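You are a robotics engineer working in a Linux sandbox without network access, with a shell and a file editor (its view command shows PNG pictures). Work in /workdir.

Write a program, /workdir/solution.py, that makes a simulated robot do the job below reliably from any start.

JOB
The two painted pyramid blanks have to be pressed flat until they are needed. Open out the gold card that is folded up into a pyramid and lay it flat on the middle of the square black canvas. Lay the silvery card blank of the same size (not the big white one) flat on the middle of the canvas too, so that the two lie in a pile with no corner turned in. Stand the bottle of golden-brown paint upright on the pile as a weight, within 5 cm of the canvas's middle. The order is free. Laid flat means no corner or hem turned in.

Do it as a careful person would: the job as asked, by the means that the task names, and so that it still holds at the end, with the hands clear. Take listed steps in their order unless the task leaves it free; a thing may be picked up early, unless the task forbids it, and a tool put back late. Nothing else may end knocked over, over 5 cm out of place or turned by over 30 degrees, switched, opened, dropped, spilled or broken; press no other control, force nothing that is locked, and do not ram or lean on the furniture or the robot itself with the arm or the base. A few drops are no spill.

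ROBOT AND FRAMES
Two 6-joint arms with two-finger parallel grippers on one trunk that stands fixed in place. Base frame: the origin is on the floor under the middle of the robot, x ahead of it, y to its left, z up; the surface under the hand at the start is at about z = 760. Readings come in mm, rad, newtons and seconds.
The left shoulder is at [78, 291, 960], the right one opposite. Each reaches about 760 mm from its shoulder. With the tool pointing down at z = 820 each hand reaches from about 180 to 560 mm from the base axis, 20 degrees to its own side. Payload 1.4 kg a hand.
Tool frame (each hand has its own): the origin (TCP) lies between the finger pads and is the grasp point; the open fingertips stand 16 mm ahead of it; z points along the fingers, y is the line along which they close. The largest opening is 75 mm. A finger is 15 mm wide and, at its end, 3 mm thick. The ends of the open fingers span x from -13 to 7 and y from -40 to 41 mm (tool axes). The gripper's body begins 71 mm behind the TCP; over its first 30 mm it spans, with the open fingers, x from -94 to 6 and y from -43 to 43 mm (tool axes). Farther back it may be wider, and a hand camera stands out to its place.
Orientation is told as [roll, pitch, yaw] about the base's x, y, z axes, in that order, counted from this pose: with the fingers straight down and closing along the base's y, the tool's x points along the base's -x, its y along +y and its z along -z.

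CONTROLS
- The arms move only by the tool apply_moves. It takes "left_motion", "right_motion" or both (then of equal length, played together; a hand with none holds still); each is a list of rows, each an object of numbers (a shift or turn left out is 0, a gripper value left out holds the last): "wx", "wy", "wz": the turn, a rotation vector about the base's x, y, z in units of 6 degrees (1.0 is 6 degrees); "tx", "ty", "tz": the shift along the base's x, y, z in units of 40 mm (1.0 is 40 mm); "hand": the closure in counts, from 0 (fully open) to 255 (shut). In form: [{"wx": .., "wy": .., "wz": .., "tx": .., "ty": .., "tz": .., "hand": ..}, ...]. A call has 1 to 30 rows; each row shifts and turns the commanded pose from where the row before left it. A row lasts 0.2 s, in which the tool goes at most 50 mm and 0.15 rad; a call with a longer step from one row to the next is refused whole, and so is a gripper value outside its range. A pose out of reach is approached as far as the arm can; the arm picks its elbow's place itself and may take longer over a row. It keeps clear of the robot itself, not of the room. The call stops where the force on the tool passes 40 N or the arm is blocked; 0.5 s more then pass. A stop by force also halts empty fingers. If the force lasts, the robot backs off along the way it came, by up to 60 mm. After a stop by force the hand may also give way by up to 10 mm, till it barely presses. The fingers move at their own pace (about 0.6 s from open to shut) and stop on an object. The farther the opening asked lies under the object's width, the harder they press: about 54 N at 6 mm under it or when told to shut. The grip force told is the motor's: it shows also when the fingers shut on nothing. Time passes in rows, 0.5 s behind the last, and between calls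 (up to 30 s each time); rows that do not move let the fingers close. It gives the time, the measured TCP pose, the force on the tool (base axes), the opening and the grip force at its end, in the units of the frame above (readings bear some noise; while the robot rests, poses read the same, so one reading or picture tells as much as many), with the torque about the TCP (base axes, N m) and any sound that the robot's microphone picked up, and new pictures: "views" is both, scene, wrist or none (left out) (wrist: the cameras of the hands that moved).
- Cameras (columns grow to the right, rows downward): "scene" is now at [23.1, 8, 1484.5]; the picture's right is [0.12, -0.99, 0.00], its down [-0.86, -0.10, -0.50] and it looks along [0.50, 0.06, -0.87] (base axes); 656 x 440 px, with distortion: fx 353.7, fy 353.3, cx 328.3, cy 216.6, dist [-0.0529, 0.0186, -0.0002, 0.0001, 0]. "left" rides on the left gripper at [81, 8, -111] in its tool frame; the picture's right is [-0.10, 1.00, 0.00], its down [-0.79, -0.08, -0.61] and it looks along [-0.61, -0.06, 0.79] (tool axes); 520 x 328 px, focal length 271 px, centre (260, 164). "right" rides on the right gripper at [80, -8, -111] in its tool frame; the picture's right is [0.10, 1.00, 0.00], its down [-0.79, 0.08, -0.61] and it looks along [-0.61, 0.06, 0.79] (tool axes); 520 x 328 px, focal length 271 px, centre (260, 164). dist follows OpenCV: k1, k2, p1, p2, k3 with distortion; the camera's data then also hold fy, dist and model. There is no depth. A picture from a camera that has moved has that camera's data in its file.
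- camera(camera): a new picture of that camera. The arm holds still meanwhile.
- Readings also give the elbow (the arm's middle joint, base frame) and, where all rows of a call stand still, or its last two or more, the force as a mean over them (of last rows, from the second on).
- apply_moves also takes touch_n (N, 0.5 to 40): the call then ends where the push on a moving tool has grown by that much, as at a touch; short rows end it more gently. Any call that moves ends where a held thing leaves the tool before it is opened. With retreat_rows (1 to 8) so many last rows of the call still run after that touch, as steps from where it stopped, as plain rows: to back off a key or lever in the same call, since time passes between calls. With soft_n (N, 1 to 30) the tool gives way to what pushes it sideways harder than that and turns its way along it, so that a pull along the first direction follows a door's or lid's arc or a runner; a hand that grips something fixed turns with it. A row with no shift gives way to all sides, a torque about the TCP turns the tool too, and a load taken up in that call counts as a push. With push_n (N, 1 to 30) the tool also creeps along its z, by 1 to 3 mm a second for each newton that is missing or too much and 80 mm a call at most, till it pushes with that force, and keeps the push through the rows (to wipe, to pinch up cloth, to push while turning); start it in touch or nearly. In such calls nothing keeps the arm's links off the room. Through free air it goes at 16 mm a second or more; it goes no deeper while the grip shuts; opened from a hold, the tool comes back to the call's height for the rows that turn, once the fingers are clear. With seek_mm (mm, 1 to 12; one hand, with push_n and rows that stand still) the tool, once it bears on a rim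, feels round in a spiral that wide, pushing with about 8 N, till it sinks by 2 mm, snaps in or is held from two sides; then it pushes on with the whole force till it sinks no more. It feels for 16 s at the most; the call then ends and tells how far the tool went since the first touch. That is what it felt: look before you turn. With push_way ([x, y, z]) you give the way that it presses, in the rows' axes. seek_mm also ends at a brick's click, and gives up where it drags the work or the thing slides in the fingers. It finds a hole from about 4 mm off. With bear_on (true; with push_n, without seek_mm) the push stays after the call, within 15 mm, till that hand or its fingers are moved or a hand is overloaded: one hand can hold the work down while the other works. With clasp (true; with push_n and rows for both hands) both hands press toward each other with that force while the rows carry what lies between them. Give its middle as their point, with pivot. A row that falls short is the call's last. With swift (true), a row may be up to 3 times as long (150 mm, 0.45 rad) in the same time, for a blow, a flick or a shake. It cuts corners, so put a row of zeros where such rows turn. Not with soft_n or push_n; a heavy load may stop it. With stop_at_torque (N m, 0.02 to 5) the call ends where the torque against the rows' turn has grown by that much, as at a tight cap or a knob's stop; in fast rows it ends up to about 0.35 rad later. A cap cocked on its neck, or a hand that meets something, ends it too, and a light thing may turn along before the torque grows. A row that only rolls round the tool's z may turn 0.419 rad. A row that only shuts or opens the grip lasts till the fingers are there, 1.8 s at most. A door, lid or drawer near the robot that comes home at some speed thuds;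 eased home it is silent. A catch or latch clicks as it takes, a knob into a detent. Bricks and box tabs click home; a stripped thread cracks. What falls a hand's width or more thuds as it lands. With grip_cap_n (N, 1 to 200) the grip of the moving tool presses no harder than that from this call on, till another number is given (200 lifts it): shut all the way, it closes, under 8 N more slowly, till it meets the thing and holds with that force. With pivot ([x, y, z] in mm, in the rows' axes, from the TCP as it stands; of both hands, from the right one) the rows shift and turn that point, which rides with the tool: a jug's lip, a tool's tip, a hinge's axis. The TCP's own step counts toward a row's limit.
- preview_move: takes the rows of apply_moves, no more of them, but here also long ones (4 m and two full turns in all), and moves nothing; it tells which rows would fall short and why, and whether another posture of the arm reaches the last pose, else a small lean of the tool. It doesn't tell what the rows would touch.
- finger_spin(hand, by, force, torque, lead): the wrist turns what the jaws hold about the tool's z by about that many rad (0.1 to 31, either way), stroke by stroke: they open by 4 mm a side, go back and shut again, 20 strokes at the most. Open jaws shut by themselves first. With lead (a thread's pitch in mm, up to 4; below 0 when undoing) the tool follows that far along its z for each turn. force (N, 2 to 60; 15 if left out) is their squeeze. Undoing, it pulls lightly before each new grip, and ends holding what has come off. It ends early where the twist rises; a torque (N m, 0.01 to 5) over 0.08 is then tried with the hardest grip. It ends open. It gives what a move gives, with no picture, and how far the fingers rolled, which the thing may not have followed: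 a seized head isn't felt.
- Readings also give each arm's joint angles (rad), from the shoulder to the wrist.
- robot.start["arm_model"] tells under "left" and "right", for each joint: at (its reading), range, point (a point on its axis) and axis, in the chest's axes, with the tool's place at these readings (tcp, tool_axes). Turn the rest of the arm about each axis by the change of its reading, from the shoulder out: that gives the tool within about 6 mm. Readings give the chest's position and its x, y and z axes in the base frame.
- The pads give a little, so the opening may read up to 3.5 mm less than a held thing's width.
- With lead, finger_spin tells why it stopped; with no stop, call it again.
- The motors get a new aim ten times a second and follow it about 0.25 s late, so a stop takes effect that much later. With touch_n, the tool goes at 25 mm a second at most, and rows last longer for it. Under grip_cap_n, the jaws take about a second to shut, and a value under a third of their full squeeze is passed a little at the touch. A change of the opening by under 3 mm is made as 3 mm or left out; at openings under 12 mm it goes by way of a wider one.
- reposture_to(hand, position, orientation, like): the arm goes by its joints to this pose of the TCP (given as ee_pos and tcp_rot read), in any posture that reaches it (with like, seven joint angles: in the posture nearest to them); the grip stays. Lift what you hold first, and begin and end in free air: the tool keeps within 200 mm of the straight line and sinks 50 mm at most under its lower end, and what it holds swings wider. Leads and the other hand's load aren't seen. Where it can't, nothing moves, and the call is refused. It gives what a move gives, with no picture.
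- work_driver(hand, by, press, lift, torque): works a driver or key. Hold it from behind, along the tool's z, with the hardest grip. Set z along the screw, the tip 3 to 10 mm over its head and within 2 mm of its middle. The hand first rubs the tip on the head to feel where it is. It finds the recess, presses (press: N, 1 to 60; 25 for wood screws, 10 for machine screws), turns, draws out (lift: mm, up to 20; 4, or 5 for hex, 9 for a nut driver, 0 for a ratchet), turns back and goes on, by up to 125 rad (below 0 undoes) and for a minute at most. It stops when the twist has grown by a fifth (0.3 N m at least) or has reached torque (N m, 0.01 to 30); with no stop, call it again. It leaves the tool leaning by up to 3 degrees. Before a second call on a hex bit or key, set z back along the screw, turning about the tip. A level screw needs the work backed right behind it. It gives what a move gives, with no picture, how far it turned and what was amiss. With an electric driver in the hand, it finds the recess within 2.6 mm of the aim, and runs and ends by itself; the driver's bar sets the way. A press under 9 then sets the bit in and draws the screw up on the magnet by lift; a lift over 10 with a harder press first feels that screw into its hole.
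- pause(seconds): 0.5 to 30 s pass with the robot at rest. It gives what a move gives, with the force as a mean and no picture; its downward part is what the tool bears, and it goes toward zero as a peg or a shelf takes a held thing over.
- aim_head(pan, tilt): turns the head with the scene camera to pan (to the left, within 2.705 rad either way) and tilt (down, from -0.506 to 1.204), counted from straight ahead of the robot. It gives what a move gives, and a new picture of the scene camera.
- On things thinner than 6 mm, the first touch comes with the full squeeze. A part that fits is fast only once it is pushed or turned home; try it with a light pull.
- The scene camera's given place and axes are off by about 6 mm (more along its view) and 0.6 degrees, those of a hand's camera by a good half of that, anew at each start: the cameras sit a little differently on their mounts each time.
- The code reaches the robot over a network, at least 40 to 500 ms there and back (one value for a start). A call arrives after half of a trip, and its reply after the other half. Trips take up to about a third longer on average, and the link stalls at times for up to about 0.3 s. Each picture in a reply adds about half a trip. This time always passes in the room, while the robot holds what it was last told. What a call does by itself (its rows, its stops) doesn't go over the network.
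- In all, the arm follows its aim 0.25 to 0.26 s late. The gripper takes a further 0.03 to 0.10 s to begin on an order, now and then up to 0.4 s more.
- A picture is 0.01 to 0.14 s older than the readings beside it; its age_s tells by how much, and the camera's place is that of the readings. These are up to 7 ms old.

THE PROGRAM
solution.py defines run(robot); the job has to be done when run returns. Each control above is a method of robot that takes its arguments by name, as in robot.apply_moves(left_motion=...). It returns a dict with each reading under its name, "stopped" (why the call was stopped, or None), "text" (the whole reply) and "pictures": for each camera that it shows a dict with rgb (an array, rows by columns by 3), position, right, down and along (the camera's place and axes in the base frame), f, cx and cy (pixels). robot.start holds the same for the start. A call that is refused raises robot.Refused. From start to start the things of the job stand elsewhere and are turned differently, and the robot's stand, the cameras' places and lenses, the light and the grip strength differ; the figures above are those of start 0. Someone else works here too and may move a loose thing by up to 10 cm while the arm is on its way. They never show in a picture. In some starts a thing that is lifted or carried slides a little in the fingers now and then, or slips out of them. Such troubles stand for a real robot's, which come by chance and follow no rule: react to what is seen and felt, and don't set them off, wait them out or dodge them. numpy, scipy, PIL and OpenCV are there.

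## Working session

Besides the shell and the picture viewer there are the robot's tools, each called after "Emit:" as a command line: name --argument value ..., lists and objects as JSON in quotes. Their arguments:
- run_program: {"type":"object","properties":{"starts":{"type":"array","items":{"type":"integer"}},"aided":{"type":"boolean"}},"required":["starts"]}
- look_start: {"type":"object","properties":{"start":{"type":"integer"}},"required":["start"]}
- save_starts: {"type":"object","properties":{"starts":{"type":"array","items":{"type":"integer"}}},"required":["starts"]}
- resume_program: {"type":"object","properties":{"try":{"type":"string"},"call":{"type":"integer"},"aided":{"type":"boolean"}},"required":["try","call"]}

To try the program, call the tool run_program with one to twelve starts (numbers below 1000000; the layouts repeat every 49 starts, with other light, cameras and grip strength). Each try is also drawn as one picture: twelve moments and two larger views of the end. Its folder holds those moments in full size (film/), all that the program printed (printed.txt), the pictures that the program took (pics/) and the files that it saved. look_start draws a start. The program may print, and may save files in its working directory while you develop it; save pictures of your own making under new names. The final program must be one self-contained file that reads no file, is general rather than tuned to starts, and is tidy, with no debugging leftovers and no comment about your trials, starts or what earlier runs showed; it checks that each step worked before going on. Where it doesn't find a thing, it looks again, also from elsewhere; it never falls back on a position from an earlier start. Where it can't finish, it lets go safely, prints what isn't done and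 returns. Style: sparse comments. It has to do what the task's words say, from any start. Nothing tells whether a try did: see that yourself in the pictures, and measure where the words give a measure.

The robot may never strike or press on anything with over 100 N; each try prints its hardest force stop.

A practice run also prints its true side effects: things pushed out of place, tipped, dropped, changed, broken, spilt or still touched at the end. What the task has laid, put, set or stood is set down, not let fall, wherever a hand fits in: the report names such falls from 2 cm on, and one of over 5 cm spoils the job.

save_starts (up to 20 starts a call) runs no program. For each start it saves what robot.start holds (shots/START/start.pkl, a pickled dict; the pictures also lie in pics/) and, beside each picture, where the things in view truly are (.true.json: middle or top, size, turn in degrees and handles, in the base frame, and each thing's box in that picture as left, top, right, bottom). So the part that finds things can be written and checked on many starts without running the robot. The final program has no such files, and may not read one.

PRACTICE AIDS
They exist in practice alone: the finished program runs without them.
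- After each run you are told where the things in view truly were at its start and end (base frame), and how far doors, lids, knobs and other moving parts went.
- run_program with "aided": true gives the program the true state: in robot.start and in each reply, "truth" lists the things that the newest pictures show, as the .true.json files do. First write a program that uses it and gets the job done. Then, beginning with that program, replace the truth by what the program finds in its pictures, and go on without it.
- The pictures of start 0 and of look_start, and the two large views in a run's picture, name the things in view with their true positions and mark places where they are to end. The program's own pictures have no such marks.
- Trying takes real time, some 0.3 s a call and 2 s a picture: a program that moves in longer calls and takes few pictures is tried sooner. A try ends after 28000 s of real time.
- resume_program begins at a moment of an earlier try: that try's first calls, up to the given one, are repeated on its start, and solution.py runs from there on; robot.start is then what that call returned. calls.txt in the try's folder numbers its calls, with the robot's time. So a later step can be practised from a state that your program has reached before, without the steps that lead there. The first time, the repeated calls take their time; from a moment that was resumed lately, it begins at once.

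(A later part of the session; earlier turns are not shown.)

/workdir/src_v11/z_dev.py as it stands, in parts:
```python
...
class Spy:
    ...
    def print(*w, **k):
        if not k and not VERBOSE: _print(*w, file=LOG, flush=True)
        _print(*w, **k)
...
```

View /workdir/view/s280_carry.png

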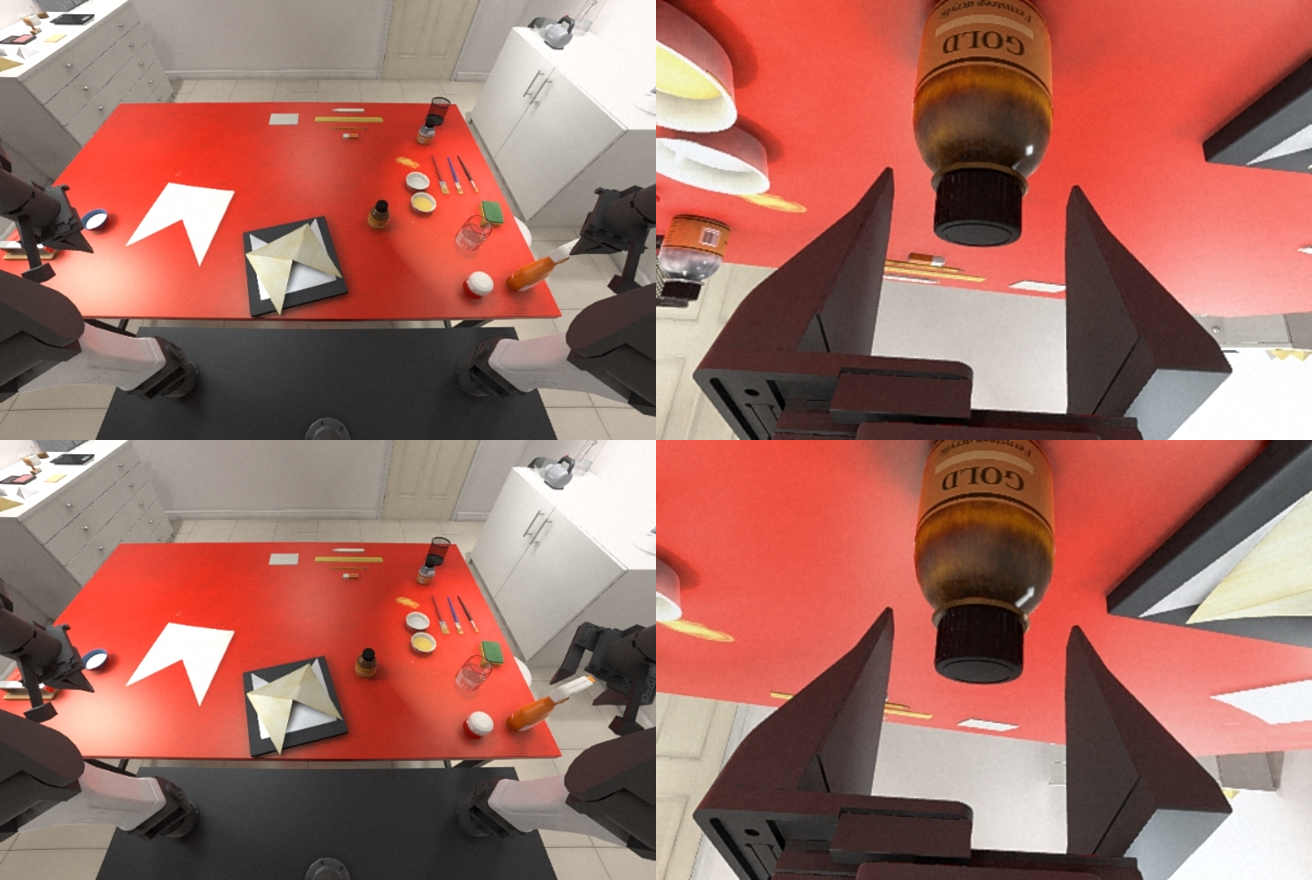

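Emit:
run_program --starts '[403,288,289,290,291,292,294,295,296,297]'

```text
start 403: the program ran to its end; ended at 272 s after 144 calls; force stops 0; side effects: none; picture: runs/096_start403/film.png
truly, at the start (base frame, mm): folded gold pyramid middle [555.0, 331.0, 792.0], its own corners [[461.0, 250.0, 767.0], [468.0, 243.0, 767.0], [676.0, 298.0, 762.0], [528.0, 454.0, 762.0]], 73% lying open; middle of the canvas top [474.0, -112.0, 775.0], turned 130.0 degrees; top silver blank middle [519.0, 291.0, 764.0], its own corners [[688.0, 265.0, 764.0], [579.0, 451.0, 761.0], [390.0, 339.0, 767.0], [494.0, 153.0, 766.0]], 100% lying open; gold paint bottle middle [672.0, -29.0, 807.0], turned 47.0 degrees; black canvas panel middle [474.0, -112.0, 768.0], turned 130.0 degrees; big white pyramid blank middle [232.0, 424.0, 761.0], its own corners [[23.0, 438.0, 762.0], [160.0, 208.0, 761.0], [403.0, 383.0, 764.0], [249.0, 596.0, 765.0]], 100% lying open; gold paint cap middle [672.0, -29.0, 849.0], turned 47.0 degrees
truly, at the end (base frame, mm): folded gold pyramid middle [473.0, -109.0, 777.0], its own corners [[317.0, -170.0, 776.0], [506.0, -274.0, 777.0], [609.0, -85.0, 781.0], [421.0, 19.0, 781.0]], 100% lying open; middle of the canvas top [475.0, -112.0, 775.0], turned 130.0 degrees; top silver blank middle [462.0, -110.0, 777.0], its own corners [[632.0, -128.0, 777.0], [513.0, 53.0, 778.0], [331.0, -69.0, 778.0], [444.0, -249.0, 780.0]], 100% lying open; gold paint bottle middle [461.0, -115.0, 824.0], turned 34.0 degrees; big white pyramid blank middle [232.0, 424.0, 761.0], its own corners [[23.0, 438.0, 762.0], [160.0, 208.0, 761.0], [403.0, 383.0, 764.0], [249.0, 596.0, 765.0]], 100% lying open; dish of white glue middle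 [-7.0, 594.0, 774.0], turned 135.0 degrees; gold paint cap middle [461.0, -115.0, 866.0], turned 34.0 degrees
truly, parts that move: dial turns from 0 (shut) to 355 (open) degrees: 0 at the start, 0 to 0 on the way, 0 at the end
Done.

start 288: the program ran to its end; ended at 211 s after 131 calls; force stops 0; side effects: none; picture: runs/096_start288/film.png
truly, at the start (base frame, mm): folded gold pyramid middle [676.0, 92.0, 792.0], its own corners [[553.0, 100.0, 767.0], [553.0, 91.0, 767.0], [739.0, -18.0, 762.0], [745.0, 198.0, 762.0]], 73% lying open; middle of the canvas top [326.0, -50.0, 775.0], turned -164.0 degrees; top silver blank middle [622.0, 89.0, 764.0], its own corners [[724.0, -49.0, 764.0], [778.0, 160.0, 761.0], [565.0, 214.0, 767.0], [508.0, 9.0, 766.0]], 100% lying open; gold paint bottle middle [653.0, -174.0, 807.0], turned -153.0 degrees; black canvas panel middle [326.0, -50.0, 768.0], turned -164.0 degrees; gold paint cap middle [653.0, -174.0, 849.0], turned -153.0 degrees; big white pyramid blank middle [514.0, 386.0, 761.0], its own corners [[375.0, 544.0, 762.0], [311.0, 284.0, 761.0], [606.0, 236.0, 764.0], [648.0, 495.0, 765.0]], 100% lying open; dial middle [240.0, -520.0, 808.0], turned to 0.0 degrees (shut 0.0, open 355.0); dish of gold paint middle [540.0, -430.0, 774.0], turned 90.0 degrees; kitchen timer middle [240.0, -520.0, 777.0], turned 100.0 degrees
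truly, at the end (base frame, mm): folded gold pyramid middle [327.0, -53.0, 778.0], its own corners [[159.0, -64.0, 779.0], [308.0, -221.0, 780.0], [463.0, -72.0, 783.0], [315.0, 84.0, 780.0]], 100% lying open; middle of the canvas top [326.0, -50.0, 775.0], turned -164.0 degrees; top silver blank middle [318.0, -57.0, 776.0], its own corners [[489.0, -63.0, 777.0], [359.0, 110.0, 777.0], [185.0, -24.0, 778.0], [310.0, -197.0, 779.0]], 100% lying open; gold paint bottle middle [305.0, -49.0, 824.0], turned -122.0 degrees; dial middle [240.0, -520.0, 808.0], turned to 0.0 degrees (shut 0.0, open 355.0); kitchen timer middle [240.0, -520.0, 777.0], turned 100.0 degrees; small spray bottle middle [260.0, -670.0, 872.0], turned 110.0 degrees; brush rinsing jar middle [400.0, -550.0, 807.0], turned 90.0 degrees; dish of gold paint middle [540.0, -430.0, 774.0], turned 90.0 degrees; big white pyramid blank middle [514.0, 386.0, 761.0], its own corners [[375.0, 544.0, 762.0], [311.0, 284.0, 761.0], [606.0, 236.0, 764.0], [648.0, 495.0, 765.0]], 100% lying open; dish of white glue middle [465.0, 675.0, 774.0], turned 90.0 degrees; sponge middle [500.0, -660.0, 775.0]
truly, parts that move: dial turns from 0 (shut) to 355 (open) degrees: 0 at the start, 0 to 0 on the way, 0 at the end
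Done.

start 289: the program ran to its end; ended at 226 s after 139 calls; force stops 0; side effects: none; picture: runs/096_start289/film.png
truly, at the start (base frame, mm): folded gold pyramid middle [726.0, 142.0, 792.0], its own corners [[603.0, 150.0, 767.0], [603.0, 141.0, 767.0], [789.0, 32.0, 762.0], [795.0, 248.0, 762.0]], 73% lying open; middle of the canvas top [395.0, 53.0, 775.0], turned 91.0 degrees; top silver blank middle [672.0, 139.0, 764.0], its own corners [[774.0, 1.0, 764.0], [828.0, 210.0, 761.0], [615.0, 264.0, 767.0], [558.0, 59.0, 766.0]], 100% lying open; gold paint bottle middle [671.0, -103.0, 807.0], turned -144.0 degrees; black canvas panel middle [395.0, 53.0, 768.0], turned 91.0 degrees; dial middle [290.0, -470.0, 808.0], turned to 0.0 degrees (shut 0.0, open 355.0)
truly, at the end (base frame, mm): folded gold pyramid middle [394.0, 60.0, 777.0], its own corners [[233.0, 109.0, 780.0], [318.0, -90.0, 780.0], [515.0, -5.0, 781.0], [431.0, 193.0, 781.0]], 100% lying open; middle of the canvas top [395.0, 53.0, 775.0], turned 91.0 degrees; top silver blank middle [385.0, 46.0, 776.0], its own corners [[548.0, -8.0, 777.0], [471.0, 194.0, 777.0], [266.0, 114.0, 778.0], [338.0, -86.0, 779.0]], 100% lying open; gold paint bottle middle [386.0, 55.0, 824.0], turned -114.0 degrees; small spray bottle trigger middle [321.0, -649.0, 940.0], turned to -0.0 degrees (shut 0.0, open 20.0); dial middle [290.0, -470.0, 808.0], turned to 0.0 degrees (shut 0.0, open 355.0); small spray bottle middle [310.0, -620.0, 872.0], turned 110.0 degrees; kitchen timer middle [290.0, -470.0, 777.0], turned 100.0 degrees; brush rinsing jar middle [450.0, -500.0, 807.0], turned 90.0 degrees; big white pyramid blank middle [564.0, 436.0, 761.0], its own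 corners [[425.0, 594.0, 762.0], [361.0, 334.0, 761.0], [656.0, 286.0, 764.0], [698.0, 545.0, 765.0]], 100% lying open; sponge middle [550.0, -610.0, 775.0]; dish of gold paint middle [590.0, -380.0, 774.0], turned 90.0 degrees
truly, parts that move: dial turns from 0 (shut) to 355 (open) degrees: 0 at the start, 0 to 0 on the way, 0 at the end; small spray bottle trigger turns from 0 (shut) to 20 (open) degrees: -0 at the start, -0 to -0 on the way, -0 at the end
Done.

start 290: the program ran to its end; ended at 235 s after 126 calls; force stops 0; side effects: none; picture: runs/096_start290/film.png
truly, at the start (base frame, mm): folded gold pyramid middle [726.0, 92.0, 792.0], its own corners [[603.0, 100.0, 767.0], [603.0, 91.0, 767.0], [789.0, -18.0, 762.0], [795.0, 198.0, 762.0]], 73% lying open; middle of the canvas top [351.0, 39.0, 775.0], turned -122.0 degrees; top silver blank middle [672.0, 89.0, 764.0], its own corners [[774.0, -49.0, 764.0], [828.0, 160.0, 761.0], [615.0, 214.0, 767.0], [558.0, 9.0, 766.0]], 100% lying open; gold paint bottle middle [621.0, -219.0, 807.0], turned 131.0 degrees; black canvas panel middle [351.0, 39.0, 768.0], turned -122.0 degrees; dial middle [290.0, -520.0, 808.0], turned to 0.0 degrees (shut 0.0, open 355.0); kitchen timer middle [290.0, -520.0, 777.0], turned 100.0 degrees
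truly, at the end (base frame, mm): folded gold pyramid middle [350.0, 54.0, 778.0], its own corners [[191.0, -2.0, 779.0], [377.0, -113.0, 779.0], [487.0, 73.0, 781.0], [302.0, 183.0, 781.0]], 100% lying open; middle of the canvas top [351.0, 39.0, 775.0], turned -122.0 degrees; top silver blank middle [344.0, 32.0, 777.0], its own corners [[515.0, 48.0, 777.0], [363.0, 203.0, 777.0], [208.0, 47.0, 778.0], [354.0, -108.0, 779.0]], 100% lying open; gold paint bottle middle [341.0, 27.0, 824.0], turned 173.0 degrees; dial middle [290.0, -520.0, 808.0], turned to 0.0 degrees (shut 0.0, open 355.0); kitchen timer middle [290.0, -520.0, 777.0], turned 100.0 degrees; small spray bottle middle [310.0, -670.0, 872.0], turned 110.0 degrees; brush rinsing jar middle [450.0, -550.0, 807.0], turned 90.0 degrees; dish of white glue middle [515.0, 675.0, 774.0], turned 90.0 degrees; dish of gold paint middle [590.0, -430.0, 774.0], turned 90.0 degrees; big white pyramid blank middle [564.0, 386.0, 761.0], its own corners [[425.0, 544.0, 762.0], [361.0, 284.0, 761.0], [656.0, 236.0, 764.0], [698.0, 495.0, 765.0]], 100% lying open; sponge middle [550.0, -660.0, 775.0]
truly, parts that move: dial turns from 0 (shut) to 355 (open) degrees: 0 at the start, 0 to 0 on the way, 0 at the end
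Done.

start 291: the program ran to its end; ended at 234 s after 131 calls; force stops 0; side effects: none; picture: runs/096_start291/film.png
truly, at the start (base frame, mm): folded gold pyramid middle [726.0, 142.0, 792.0], its own corners [[603.0, 150.0, 767.0], [603.0, 141.0, 767.0], [789.0, 32.0, 762.0], [795.0, 248.0, 762.0]], 73% lying open; middle of the canvas top [392.0, 71.0, 775.0], turned -84.0 degrees; top silver blank middle [672.0, 139.0, 764.0], its own corners [[774.0, 1.0, 764.0], [828.0, 210.0, 761.0], [615.0, 263.0, 767.0], [558.0, 59.0, 766.0]], 100% lying open; gold paint bottle middle [491.0, -234.0, 807.0], turned 44.0 degrees; black canvas panel middle [392.0, 71.0, 768.0], turned -84.0 degrees; gold paint cap middle [491.0, -234.0, 849.0], turned 44.0 degrees; dial middle [290.0, -470.0, 808.0], turned to 0.0 degrees (shut 0.0, open 355.0); kitchen timer middle [290.0, -470.0, 777.0], turned 100.0 degrees
truly, at the end (base frame, mm): folded gold pyramid middle [397.0, 79.0, 778.0], its own corners [[238.0, 133.0, 780.0], [317.0, -68.0, 780.0], [517.0, 11.0, 781.0], [438.0, 211.0, 781.0]], 100% lying open; middle of the canvas top [392.0, 71.0, 775.0], turned -85.0 degrees; top silver blank middle [385.0, 70.0, 776.0], its own corners [[547.0, 13.0, 777.0], [474.0, 217.0, 777.0], [268.0, 141.0, 779.0], [335.0, -61.0, 779.0]], 100% lying open; gold paint bottle middle [391.0, 71.0, 824.0], turned 84.0 degrees; small spray bottle trigger middle [320.0, -649.0, 940.0], turned to -0.0 degrees (shut 0.0, open 20.0); dial middle [290.0, -470.0, 808.0], turned to 0.0 degrees (shut 0.0, open 355.0); small spray bottle middle [310.0, -620.0, 872.0], turned 110.0 degrees; kitchen timer middle [290.0, -470.0, 777.0], turned 100.0 degrees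; brush rinsing jar middle [450.0, -500.0, 807.0], turned 90.0 degrees; sponge middle [550.0, -610.0, 775.0]; big white pyramid blank middle [564.0, 436.0, 761.0], its own corners [[426.0, 594.0, 762.0], [361.0, 334.0, 761.0], [656.0, 286.0, 764.0], [698.0, 545.0, 765.0]], 100% lying open; dish of gold paint middle [590.0, -380.0, 774.0], turned 90.0 degrees
truly, parts that move: dial turns from 0 (shut) to 355 (open) degrees: 0 at the start, 0 to 0 on the way, 0 at the end; small spray bottle trigger turns from 0 (shut) to 20 (open) degrees: -0 at the start, -0 to -0 on the way, -0 at the end
Done.

start 292: the program ran to its end; ended at 229 s after 127 calls; force stops 0; side effects: none; picture: runs/096_start292/film.png
truly, at the start (base frame, mm): folded gold pyramid middle [676.0, 92.0, 792.0], its own corners [[553.0, 100.0, 767.0], [553.0, 91.0, 767.0], [739.0, -18.0, 762.0], [745.0, 198.0, 762.0]], 73% lying open; middle of the canvas top [291.0, 27.0, 775.0], turned -72.0 degrees; top silver blank middle [622.0, 89.0, 764.0], its own corners [[724.0, -49.0, 764.0], [778.0, 160.0, 761.0], [565.0, 214.0, 767.0], [508.0, 9.0, 766.0]], 100% lying open; gold paint bottle middle [544.0, -281.0, 807.0], turned -91.0 degrees; black canvas panel middle [291.0, 27.0, 768.0], turned -72.0 degrees; gold paint cap middle [544.0, -281.0, 849.0], turned -91.0 degrees; dish of gold paint middle [540.0, -430.0, 774.0], turned 90.0 degrees
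truly, at the end (base frame, mm): folded gold pyramid middle [289.0, 34.0, 778.0], its own corners [[121.0, 19.0, 779.0], [274.0, -133.0, 780.0], [426.0, 19.0, 781.0], [274.0, 171.0, 781.0]], 100% lying open; middle of the canvas top [291.0, 27.0, 775.0], turned -72.0 degrees; top silver blank middle [283.0, 27.0, 776.0], its own corners [[455.0, 23.0, 777.0], [322.0, 194.0, 777.0], [150.0, 58.0, 778.0], [277.0, -113.0, 779.0]], 100% lying open; gold paint bottle middle [282.0, 34.0, 824.0], turned -39.0 degrees; dial middle [240.0, -520.0, 808.0], turned to 0.0 degrees (shut 0.0, open 355.0); small spray bottle trigger middle [271.0, -699.0, 940.0], turned to -0.0 degrees (shut 0.0, open 20.0); kitchen timer middle [240.0, -520.0, 777.0], turned 100.0 degrees; small spray bottle middle [260.0, -670.0, 872.0], turned 110.0 degrees; brush rinsing jar middle [400.0, -550.0, 807.0], turned 90.0 degrees; big white pyramid blank middle [514.0, 386.0, 761.0], its own corners [[375.0, 544.0, 762.0], [311.0, 284.0, 761.0], [606.0, 236.0, 764.0], [648.0, 495.0, 765.0]], 100% lying open; dish of gold paint middle [540.0, -430.0, 774.0], turned 90.0 degrees; dish of white glue middle [465.0, 675.0, 774.0], turned 90.0 degrees; sponge middle [500.0, -660.0, 775.0]
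truly, parts that move: dial turns from 0 (shut) to 355 (open) degrees: 0 at the start, 0 to 0 on the way, 0 at the end; small spray bottle trigger turns from 0 (shut) to 20 (open) degrees: -0 at the start, -0 to -0 on the way, -0 at the end
Done.

start 294: the program ran to its end; ended at 292 s after 159 calls; force stops 0; side effects: none; picture: runs/096_start294/film.png
truly, at the start (base frame, mm): folded gold pyramid middle [726.0, 142.0, 792.0], its own corners [[603.0, 150.0, 767.0], [603.0, 141.0, 767.0], [789.0, 32.0, 762.0], [795.0, 248.0, 762.0]], 73% lying open; middle of the canvas top [343.0, 19.0, 775.0], turned -5.0 degrees; top silver blank middle [672.0, 139.0, 764.0], its own corners [[774.0, 1.0, 764.0], [828.0, 210.0, 761.0], [615.0, 264.0, 767.0], [558.0, 59.0, 766.0]], 100% lying open; gold paint bottle middle [597.0, -277.0, 807.0], turned 134.0 degrees; black canvas panel middle [343.0, 19.0, 768.0], turned -5.0 degrees; gold paint cap middle [597.0, -277.0, 849.0], turned 134.0 degrees; dial middle [290.0, -470.0, 808.0], turned to 0.0 degrees (shut 0.0, open 355.0); kitchen timer middle [290.0, -470.0, 777.0], turned 100.0 degrees; brush rinsing jar middle [450.0, -500.0, 807.0], turned 90.0 degrees; dish of gold paint middle [590.0, -380.0, 774.0], turned 90.0 degrees
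truly, at the end (base frame, mm): folded gold pyramid middle [368.0, 21.0, 777.0], its own corners [[209.0, -34.0, 777.0], [394.0, -145.0, 778.0], [505.0, 39.0, 782.0], [320.0, 150.0, 781.0]], 100% lying open; middle of the canvas top [343.0, 19.0, 775.0], turned -5.0 degrees; top silver blank middle [354.0, 14.0, 777.0], its own corners [[525.0, 23.0, 777.0], [381.0, 184.0, 778.0], [219.0, 36.0, 778.0], [358.0, -126.0, 779.0]], 100% lying open; gold paint bottle middle [347.0, 15.0, 824.0], turned -177.0 degrees; small spray bottle trigger middle [321.0, -649.0, 940.0], turned to -0.0 degrees (shut 0.0, open 20.0); dial middle [290.0, -470.0, 808.0], turned to 0.0 degrees (shut 0.0, open 355.0); small spray bottle middle [310.0, -620.0, 872.0], turned 110.0 degrees; kitchen timer middle [290.0, -470.0, 777.0], turned 100.0 degrees; brush rinsing jar middle [450.0, -500.0, 807.0], turned 90.0 degrees; big white pyramid blank middle [564.0, 436.0, 761.0], its own corners [[425.0, 594.0, 762.0], [361.0, 334.0, 761.0], [656.0, 286.0, 764.0], [698.0, 545.0, 765.0]], 100% lying open; sponge middle [550.0, -610.0, 775.0]; dish of gold paint middle [590.0, -380.0, 774.0], turned 90.0 degrees
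truly, parts that move: dial turns from 0 (shut) to 355 (open) degrees: 0 at the start, 0 to 0 on the way, 0 at the end; small spray bottle trigger turns from 0 (shut) to 20 (open) degrees: -0 at the start, -0 to -0 on the way, -0 at the end
Trouble: the bottle was not brought all the way
Done.

start 295: the program ran to its end; ended at 233 s after 120 calls; force stops 0; side effects: none; picture: runs/096_start295/film.png
truly, at the start (base frame, mm): folded gold pyramid middle [726.0, 142.0, 792.0], its own corners [[603.0, 150.0, 767.0], [603.0, 141.0, 767.0], [789.0, 32.0, 762.0], [795.0, 248.0, 762.0]], 73% lying open; middle of the canvas top [378.0, 105.0, 775.0], turned -94.0 degrees; top silver blank middle [672.0, 139.0, 764.0], its own corners [[774.0, 1.0, 764.0], [828.0, 210.0, 761.0], [615.0, 263.0, 767.0], [558.0, 59.0, 766.0]], 100% lying open; gold paint bottle middle [594.0, -261.0, 807.0], turned -169.0 degrees; black canvas panel middle [378.0, 105.0, 768.0], turned -94.0 degrees; gold paint cap middle [594.0, -261.0, 849.0], turned -169.0 degrees; dial middle [290.0, -470.0, 808.0], turned to 0.0 degrees (shut 0.0, open 355.0); kitchen timer middle [290.0, -470.0, 777.0], turned 100.0 degrees; big white pyramid blank middle [564.0, 436.0, 761.0], its own corners [[426.0, 594.0, 762.0], [361.0, 334.0, 761.0], [656.0, 286.0, 764.0], [698.0, 545.0, 765.0]], 100% lying open
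truly, at the end (base frame, mm): folded gold pyramid middle [381.0, 112.0, 778.0], its own corners [[214.0, 123.0, 777.0], [341.0, -51.0, 779.0], [515.0, 76.0, 781.0], [388.0, 250.0, 782.0]], 100% lying open; middle of the canvas top [378.0, 105.0, 775.0], turned -94.0 degrees; top silver blank middle [375.0, 105.0, 777.0], its own corners [[539.0, 54.0, 777.0], [459.0, 255.0, 778.0], [255.0, 171.0, 778.0], [330.0, -28.0, 779.0]], 100% lying open; gold paint bottle middle [374.0, 98.0, 824.0], turned -120.0 degrees; small spray bottle trigger middle [320.0, -649.0, 940.0], turned to -0.0 degrees (shut 0.0, open 20.0); dial middle [290.0, -470.0, 808.0], turned to 0.0 degrees (shut 0.0, open 355.0); small spray bottle middle [310.0, -620.0, 872.0], turned 110.0 degrees; kitchen timer middle [290.0, -470.0, 777.0], turned 100.0 degrees; brush rinsing jar middle [450.0, -500.0, 807.0], turned 90.0 degrees; big white pyramid blank middle [564.0, 436.0, 761.0], its own corners [[426.0, 594.0, 762.0], [361.0, 334.0, 761.0], [656.0, 286.0, 764.0], [698.0, 545.0, 765.0]], 100% lying open; gold paint cap middle [373.0, 98.0, 866.0], turned -120.0 degrees; sponge middle [550.0, -610.0, 775.0]; dish of gold paint middle [590.0, -380.0, 774.0], turned 90.0 degrees
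truly, parts that move: dial turns from 0 (shut) to 355 (open) degrees: 0 at the start, 0 to 0 on the way, 0 at the end; small spray bottle trigger turns from 0 (shut) to 20 (open) degrees: -0 at the start, -0 to -0 on the way, -0 at the end
Done.

start 296: the program ran to its end; ended at 307 s after 179 calls; force stops 0; side effects: none; picture: runs/096_start296/film.png
truly, at the start (base frame, mm): folded gold pyramid middle [726.0, 192.0, 792.0], its own corners [[603.0, 200.0, 767.0], [603.0, 191.0, 767.0], [789.0, 82.0, 762.0], [795.0, 298.0, 762.0]], 73% lying open; middle of the canvas top [381.0, 165.0, 775.0], turned -99.0 degrees; top silver blank middle [672.0, 189.0, 764.0], its own corners [[774.0, 51.0, 764.0], [828.0, 260.0, 761.0], [615.0, 314.0, 767.0], [558.0, 109.0, 766.0]], 100% lying open; gold paint bottle middle [715.0, -106.0, 807.0], turned -68.0 degrees; black canvas panel middle [381.0, 165.0, 768.0], turned -99.0 degrees; dial middle [290.0, -420.0, 808.0], turned to 0.0 degrees (shut 0.0, open 355.0); kitchen timer middle [290.0, -420.0, 777.0], turned 100.0 degrees; big white pyramid blank middle [564.0, 486.0, 761.0], its own corners [[425.0, 644.0, 762.0], [361.0, 384.0, 761.0], [656.0, 336.0, 764.0], [698.0, 595.0, 765.0]], 100% lying open
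truly, at the end (base frame, mm): folded gold pyramid middle [392.0, 164.0, 778.0], its own corners [[233.0, 220.0, 780.0], [308.0, 18.0, 780.0], [510.0, 93.0, 781.0], [435.0, 295.0, 781.0]], 100% lying open; middle of the canvas top [381.0, 165.0, 775.0], turned -99.0 degrees; top silver blank middle [376.0, 153.0, 776.0], its own corners [[537.0, 94.0, 777.0], [467.0, 299.0, 777.0], [260.0, 226.0, 779.0], [325.0, 23.0, 779.0]], 100% lying open; gold paint bottle middle [377.0, 157.0, 824.0], turned -28.0 degrees; small spray bottle middle [310.0, -570.0, 872.0], turned 110.0 degrees; dial middle [290.0, -420.0, 808.0], turned to 0.0 degrees (shut 0.0, open 355.0); kitchen timer middle [290.0, -420.0, 777.0], turned 100.0 degrees; brush rinsing jar middle [450.0, -450.0, 807.0], turned 90.0 degrees; gold paint cap middle [377.0, 157.0, 866.0], turned -28.0 degrees; sponge middle [550.0, -560.0, 775.0]; big white pyramid blank middle [564.0, 486.0, 761.0], its own corners [[425.0, 644.0, 762.0], [361.0, 384.0, 761.0], [656.0, 336.0, 764.0], [698.0, 595.0, 765.0]], 100% lying open; black canvas panel middle [381.0, 165.0, 768.0], turned -99.0 degrees
truly, parts that move: dial turns from 0 (shut) to 355 (open) degrees: 0 at the start, 0 to 0 on the way, 0 at the end
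Done.

start 297: the program ran to its end; ended at 234 s after 134 calls; force stops 0; side effects: none; picture: runs/096_start297/film.png
truly, at the start (base frame, mm): folded gold pyramid middle [726.0, 92.0, 792.0], its own corners [[603.0, 100.0, 767.0], [603.0, 91.0, 767.0], [789.0, -18.0, 762.0], [795.0, 198.0, 762.0]], 73% lying open; middle of the canvas top [353.0, 15.0, 775.0], turned 13.0 degrees; top silver blank middle [672.0, 89.0, 764.0], its own corners [[774.0, -49.0, 764.0], [828.0, 160.0, 761.0], [615.0, 213.0, 767.0], [558.0, 9.0, 766.0]], 100% lying open; gold paint bottle middle [692.0, -254.0, 807.0], turned -77.0 degrees; black canvas panel middle [353.0, 15.0, 768.0], turned 13.0 degrees; gold paint cap middle [692.0, -254.0, 849.0], turned -77.0 degrees; big white pyramid blank middle [564.0, 386.0, 761.0], its own corners [[426.0, 544.0, 762.0], [361.0, 284.0, 761.0], [656.0, 236.0, 764.0], [698.0, 495.0, 765.0]], 100% lying open
truly, at the end (base frame, mm): folded gold pyramid middle [349.0, 13.0, 777.0], its own corners [[182.0, 1.0, 778.0], [331.0, -154.0, 779.0], [486.0, -5.0, 781.0], [337.0, 150.0, 781.0]], 100% lying open; middle of the canvas top [353.0, 15.0, 775.0], turned 13.0 degrees; top silver blank middle [340.0, 8.0, 777.0], its own corners [[510.0, -15.0, 777.0], [398.0, 170.0, 778.0], [211.0, 55.0, 778.0], [317.0, -130.0, 779.0]], 100% lying open; gold paint bottle middle [349.0, 5.0, 824.0], turned -32.0 degrees; dial middle [290.0, -520.0, 808.0], turned to 0.0 degrees (shut 0.0, open 355.0); kitchen timer middle [290.0, -520.0, 777.0], turned 100.0 degrees; small spray bottle middle [310.0, -670.0, 872.0], turned 110.0 degrees; brush rinsing jar middle [450.0, -550.0, 807.0], turned 90.0 degrees; dish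 of white glue middle [515.0, 675.0, 774.0], turned 90.0 degrees; big white pyramid blank middle [564.0, 386.0, 761.0], its own corners [[426.0, 544.0, 762.0], [361.0, 284.0, 761.0], [656.0, 236.0, 764.0], [698.0, 495.0, 765.0]], 100% lying open; dish of gold paint middle [590.0, -430.0, 774.0], turned 90.0 degrees; sponge middle [550.0, -660.0, 775.0]
truly, parts that move: dial turns from 0 (shut) to 355 (open) degrees: 0 at the start, 0 to 0 on the way, 0 at the end
Done.
```

```bash
cd /workdir && cmp solution.py view/final_v11.py && echo same && cat runs/096_start294/printed.txt && cat runs/096_start294/calls.txt | sed -n 85,160p && ls runs/096_start294/pics | grep png | tr '\n' ' '; cat src/z_dev.py; cat build.py
```

```text
same
Trouble: the bottle was not brought all the way
Done.
85 164.2 s apply_moves
86 165.2 s apply_moves
87 166.2 s apply_moves
88 170.2 s apply_moves
89 171.9 s apply_moves
90 173.1 s apply_moves
91 174.2 s apply_moves
92 175.0 s apply_moves
93 175.8 s apply_moves
94 176.7 s apply_moves
95 177.5 s apply_moves
96 178.5 s apply_moves
97 180.6 s apply_moves
98 185.8 s apply_moves
99 186.9 s aim_head
100 187.2 s camera
101 193.3 s apply_moves
102 195.3 s apply_moves
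103 196.6 s apply_moves
104 197.6 s apply_moves
105 198.4 s apply_moves
106 199.3 s apply_moves
107 200.3 s apply_moves
108 201.2 s apply_moves
109 202.4 s apply_moves
110 203.4 s apply_moves
111 207.5 s apply_moves
112 209.6 s apply_moves
113 210.6 s apply_moves
114 212.6 s apply_moves
115 213.6 s apply_moves
116 215.6 s apply_moves
117 216.6 s apply_moves
118 219.6 s apply_moves
119 221.0 s apply_moves
120 223.7 s apply_moves
121 225.3 s apply_moves
122 227.1 s apply_moves
123 231.9 s apply_moves
124 233.1 s aim_head
125 233.3 s camera
126 239.5 s apply_moves
127 241.4 s apply_moves
128 242.7 s apply_moves
129 243.7 s apply_moves
130 244.5 s apply_moves
131 245.5 s apply_moves
132 246.3 s apply_moves
133 247.1 s apply_moves
134 248.4 s apply_moves
135 249.4 s apply_moves
136 253.1 s apply_moves
137 255.4 s apply_moves
138 256.5 s apply_moves
139 258.4 s apply_moves
140 259.4 s apply_moves
141 261.4 s apply_moves
142 262.4 s apply_moves
143 265.2 s apply_moves
144 267.0 s apply_moves
145 272.9 s apply_moves
146 273.7 s apply_moves
147 274.5 s apply_moves
148 275.4 s apply_moves
149 276.2 s apply_moves
150 277.0 s apply_moves
151 278.3 s apply_moves
152 279.3 s apply_moves
153 280.3 s apply_moves
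154 282.4 s apply_moves
155 283.8 s apply_moves
156 285.5 s apply_moves
157 290.5 s apply_moves
158 291.6 s aim_head
159 291.8 s camera
000_left.png 000_right.png 000_scene.png 002_scene.png 003_scene.png 016_right.png 025_right.png 038_scene.png 043_scene.png 050_scene.png 051_scene.png 052_left.png 065_scene.png 066_scene.png 067_right.png 080_left.png 094_scene.png 095_scene.png 096_right.png 107_left.png 120_scene.png 121_scene.png 122_left.png 133_right.png 136_right.png 138_right.png 140_right.png 148_scene.png 149_scene.png 150_left.png 161_right.png 163_right.png 165_right.png 168_right.png 186_scene.png 187_scene.png import pickle, copy, time
np.set_printoptions(suppress=True, linewidth=200)
REC, TRUTH, LOG = [], {}, open('log.txt', 'w')
def TRACE(*w):
    print(*w, file=LOG, flush=True)
    if VERBOSE: print(*w)
def _truth():
    T, o = TRUTH, ''
    try:
        c = np.array(T['black canvas panel']['centre'][:2]); o += f"can {c} "
        for k, n in (('sil', 'top silver blank'), ('gold', 'folded gold pyramid')):
            t = T[n]; C = np.array(t['own_corners'], float)
            m = least_squares(lambda a: np.linalg.norm(C - a, axis=1) - 152.7, np.r_[C.mean(0)[:2], t['top_z'] + 1]).x
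            o += f"{k} {(m[:2] - c).round()} c{np.linalg.norm(np.array(t['centre'][:2]) - c):.0f} az {azimuth(C[0] + C[1] - C[2] - C[3]):.0f} top {t['top_z'] - 760:.0f} open {t['lies_open']} "
        w = T.get('big white pyramid blank'); o += f"w {np.array(w['centre'][:2])} " if w else ''
        b = T['gold paint bottle']; o += f"bot {np.array(b['centre'][:2]) - c} z {b['foot_top_z'][0] - 760} tilt {b['tilt']}"
    except KeyError: pass
    return o.replace('. ', ' ').replace('.]', ']')
class Spy:
    def __init__(s, robot): s.robot, s.start, s.Refused, s.n = robot, robot.start, robot.Refused, 0
    def __getattr__(s, name):
        def call(**k):
            r = getattr(s.robot, name)(**k); s.n += 1
            LAST.update(r)
            for t in r.get('truth') or []: TRUTH[t['name']] = t
            if r.get('stopped') or 'out of reach' in r['text']: TRACE('  STOP call', s.n, r.get('stopped'), [l[:200] for l in r['text'].split(chr(10)) if 'out of reach' in l])
            if r.get('pictures') and name != 'aim_head':
                import sys
                f = sys._getframe(1); names = []
                while f: names.append(f.f_code.co_name); f = f.f_back
                tag = next(n for n in names if n not in ('play', 'slide', 'shift', 'grip', 'travel', 'look', 'picture'))
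                P = {c: {a: (cv2.imencode('.png', v)[1] if a == 'rgb' else v) for a, v in p.items()} for c, p in r['pictures'].items()}
                REC.append((tag, P, copy.deepcopy(TRUTH), {a: v for a, v in LAST.items() if a not in ('pictures', 'truth', 'text')}))
                pickle.dump(REC, open('rec.pkl', 'wb'))
            SPY[0] = s.n
            return r
        return call
def PEEK(job):
    if not TRUTH: return ''
    job.robot.camera(camera='scene'); b = TRUTH.get('gold paint bottle')
    if not b: return ''
    return f"z {b['foot_top_z'][0] - 760} tilt {b['tilt']} at {np.array(b['centre'][:2]) - TRUTH.get('black canvas panel', {'centre': [0, 0]})['centre'][:2]}"
def GOLD(job):
    if not TRUTH: return ''
    job.robot.camera(camera='scene'); t = TRUTH.get('folded gold pyramid')
    return f"corner z {np.array(t['own_corners'])[:, 2] - 760} top {t['top_z'] - 760} hands {job.height(job.left) - 760:.0f} {job.height(job.right) - 760:.0f} open {job.body.opening(job.left)} {job.body.opening(job.right)}"
SPY, LAST = [0], {}
_look, _run = Job.look, run
def look(self):
    MATCH.clear(); s = _look(self); c = s.canvas if s.canvas is not None else np.zeros(3)
    f = lambda p: None if p is None else np.r_[p[:2] - c[:2], p[2:]].round().astype(int).tolist()
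    TRACE(f'[{SPY[0]}] LOOK can', c.round(), 'sil', f(s.silver), 'gold', f(s.gold), 'bot', f(s.bottle), np.round(MATCH, 2))
    if TRUTH: TRACE('    TRUE', _truth())
    return s
Job.look = look
_print = print
def run(robot):
    global print
    def print(*w, **k):
        if not k and not VERBOSE: _print(*w, file=LOG, flush=True)
        _print(*w, **k)
    for t in robot.start.get('truth') or []: TRUTH[t['name']] = t
    _run(Spy(robot))
VERBOSE = False
CUT = None
import sys,glob,re
final='final' in sys.argv
parts=[]
for f in sorted(glob.glob('/workdir/src/[a-y]_*.py'))+([] if final else ['/workdir/src/z_dev.py']):
    L=[l for l in open(f).read().split('\n') if not re.match(r'from [a-z]_\w+ import \*',l) and not (final and l.endswith('#dev'))]
    parts.append('\n'.join(L).strip('\n'))
s=parts[0]
for p in parts[1:]: s+='\n\n\n'+p
open('/workdir/solution.py','w').write(s+'\n')
compile(s,'solution.py','exec')
```

View /workdir/runs/096_start294/film.png

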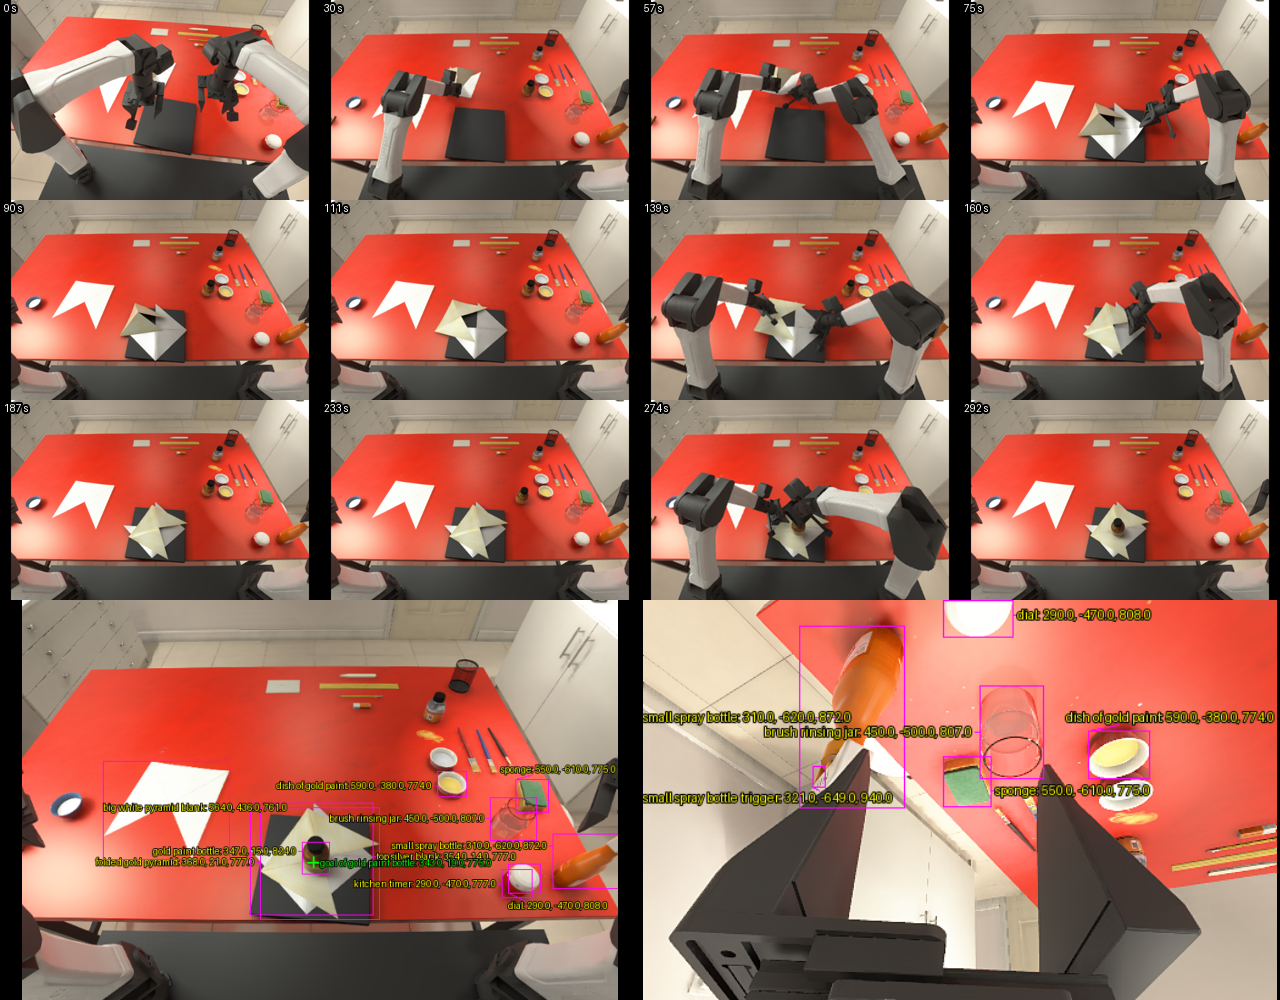

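```bash
cd /workdir && cat > solution.py <<'EOF'
def run(robot):
    s = robot.start
    print("stopped:", s.get("stopped"))
    print("opening", s["right_opening"], "force", s["right_finger_force"], "pos", s["right_ee_pos"])
    print([l[:260] for l in s["text"].split("\n") if not l.startswith(("left_", "right_", "chest", "head"))])
EOF
```

```text
(no output)
```

Emit:
resume_program --try "096_start294" --call 120

```text
start 294: the program ran to its end; ended at 224 s after 0 calls; force stops 0; side effects: folded blank is still touched; picture: runs/097_start294/film.png
truly, at the start (base frame, mm): folded gold pyramid middle [726.0, 142.0, 792.0], its own corners [[603.0, 150.0, 767.0], [603.0, 141.0, 767.0], [789.0, 32.0, 762.0], [795.0, 248.0, 762.0]], 73% lying open; middle of the canvas top [343.0, 19.0, 775.0], turned -5.0 degrees; top silver blank middle [672.0, 139.0, 764.0], its own corners [[774.0, 1.0, 764.0], [828.0, 210.0, 761.0], [615.0, 264.0, 767.0], [558.0, 59.0, 766.0]], 100% lying open; gold paint bottle middle [597.0, -277.0, 807.0], turned 134.0 degrees; black canvas panel middle [343.0, 19.0, 768.0], turned -5.0 degrees; gold paint cap middle [597.0, -277.0, 849.0], turned 134.0 degrees; dial middle [290.0, -470.0, 808.0], turned to 0.0 degrees (shut 0.0, open 355.0); kitchen timer middle [290.0, -470.0, 777.0], turned 100.0 degrees; brush rinsing jar middle [450.0, -500.0, 807.0], turned 90.0 degrees; dish of gold paint middle [590.0, -380.0, 774.0], turned 90.0 degrees
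truly, at the end (base frame, mm): folded gold pyramid middle [366.0, 24.0, 778.0], its own corners [[208.0, -31.0, 776.0], [394.0, -141.0, 777.0], [503.0, 44.0, 782.0], [318.0, 153.0, 783.0]], 100% lying open; middle of the canvas top [343.0, 19.0, 775.0], turned -5.0 degrees; top silver blank middle [353.0, 18.0, 777.0], its own corners [[524.0, 27.0, 777.0], [379.0, 187.0, 778.0], [217.0, 39.0, 778.0], [356.0, -122.0, 779.0]], 100% lying open; gold paint bottle middle [544.0, -231.0, 807.0], turned 145.0 degrees; gold paint cap middle [544.0, -231.0, 849.0], turned 145.0 degrees; black canvas panel middle [343.0, 19.0, 768.0], turned -5.0 degrees; dish of gold paint middle [590.0, -380.0, 774.0], turned 90.0 degrees; dish of silver paint middle [690.0, -380.0, 774.0], turned 90.0 degrees; brush rinsing jar middle [450.0, -500.0, 807.0], turned 90.0 degrees; dial middle [290.0, -470.0, 808.0], turned to 0.0 degrees (shut 0.0, open 355.0); kitchen timer middle [290.0, -470.0, 777.0], turned 100.0 degrees; wide flat brush middle [749.0, -479.0, 767.0], turned -178.0 degrees; big white pyramid blank middle [564.0, 436.0, 761.0], its own corners [[425.0, 594.0, 762.0], [361.0, 334.0, 761.0], [656.0, 286.0, 764.0], [698.0, 545.0, 765.0]], 100% lying open; medium flat brush middle [745.0, -539.0, 766.0], turned 178.0 degrees; silver paint cap middle [910.0, -400.0, 849.0], turned 90.0 degrees
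truly, parts that move: dial turns from 0 (shut) to 355 (open) degrees: 0 at the start, 0 to 0 on the way, 0 at the end
stopped: stopped in row 9 (right hand): the held thing left the tool; the commanded pose is now the measured one
opening 0.0 force 39.6 pos [519.8, -202.7, 904.5]
['t: 223.7', "right joints allow a turn about the tool's z of: [2.094, -2.094]", 'stopped in row 9 (right hand): the held thing left the tool; the commanded pose is now the measured one']
```

Emit:
resume_program --try "095_start280" --call 106

```text
start 280: the program ran to its end; ended at 184 s after 0 calls; force stops 0; side effects: folded blank is still touched; picture: runs/098_start280/film.png
truly, at the start (base frame, mm): folded gold pyramid middle [726.0, 192.0, 792.0], its own corners [[603.0, 200.0, 767.0], [603.0, 191.0, 767.0], [789.0, 82.0, 762.0], [795.0, 298.0, 762.0]], 73% lying open; middle of the canvas top [376.0, 106.0, 775.0], turned 15.0 degrees; top silver blank middle [672.0, 189.0, 764.0], its own corners [[774.0, 51.0, 764.0], [828.0, 260.0, 761.0], [615.0, 313.0, 767.0], [558.0, 109.0, 766.0]], 100% lying open; gold paint bottle middle [523.0, -167.0, 807.0], turned -68.0 degrees; black canvas panel middle [376.0, 106.0, 768.0], turned 15.0 degrees; gold paint cap middle [523.0, -167.0, 849.0], turned -68.0 degrees; dial middle [290.0, -420.0, 808.0], turned to 0.0 degrees (shut 0.0, open 355.0); kitchen timer middle [290.0, -420.0, 777.0], turned 100.0 degrees; big white pyramid blank middle [564.0, 486.0, 761.0], its own corners [[426.0, 644.0, 762.0], [361.0, 384.0, 761.0], [656.0, 336.0, 764.0], [698.0, 595.0, 765.0]], 100% lying open
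truly, at the end (base frame, mm): folded gold pyramid middle [377.0, 107.0, 780.0], its own corners [[211.0, 134.0, 777.0], [321.0, -51.0, 777.0], [506.0, 58.0, 785.0], [397.0, 243.0, 779.0]], 100% lying open; middle of the canvas top [376.0, 106.0, 775.0], turned 15.0 degrees; top silver blank middle [371.0, 101.0, 777.0], its own corners [[528.0, 34.0, 777.0], [469.0, 241.0, 777.0], [258.0, 180.0, 777.0], [312.0, -26.0, 778.0]], 100% lying open; gold paint bottle middle [491.0, -123.0, 807.0], turned -60.0 degrees; gold paint cap middle [491.0, -123.0, 849.0], turned -60.0 degrees; black canvas panel middle [376.0, 106.0, 768.0], turned 15.0 degrees; dish of gold paint middle [590.0, -330.0, 774.0], turned 90.0 degrees; dish of silver paint middle [690.0, -330.0, 774.0], turned 90.0 degrees; big white pyramid blank middle [564.0, 486.0, 761.0], its own corners [[426.0, 644.0, 762.0], [361.0, 384.0, 761.0], [656.0, 336.0, 764.0], [698.0, 595.0, 765.0]], 100% lying open; brush rinsing jar middle [450.0, -450.0, 807.0], turned 90.0 degrees; dial middle [290.0, -420.0, 808.0], turned to 0.0 degrees (shut 0.0, open 355.0); kitchen timer middle [290.0, -420.0, 777.0], turned 100.0 degrees; wide flat brush middle [749.0, -430.0, 767.0], turned -178.0 degrees
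truly, parts that move: dial turns from 0 (shut) to 355 (open) degrees: 0 at the start, 0 to 0 on the way, 0 at the end
stopped: stopped in row 9 (right hand): the held thing left the tool; the commanded pose is now the measured one
opening 0.0 force 41.5 pos [474.5, -103.8, 885.8]
['t: 184.4', "right joints allow a turn about the tool's z of: [2.094, -2.094]", 'stopped in row 9 (right hand): the held thing left the tool; the commanded pose is now the measured one']
```

```bash
cd /workdir && cp view/final_v11.py solution.py && cmp solution.py view/final_v11.py && echo restored
```

```text
restored
```

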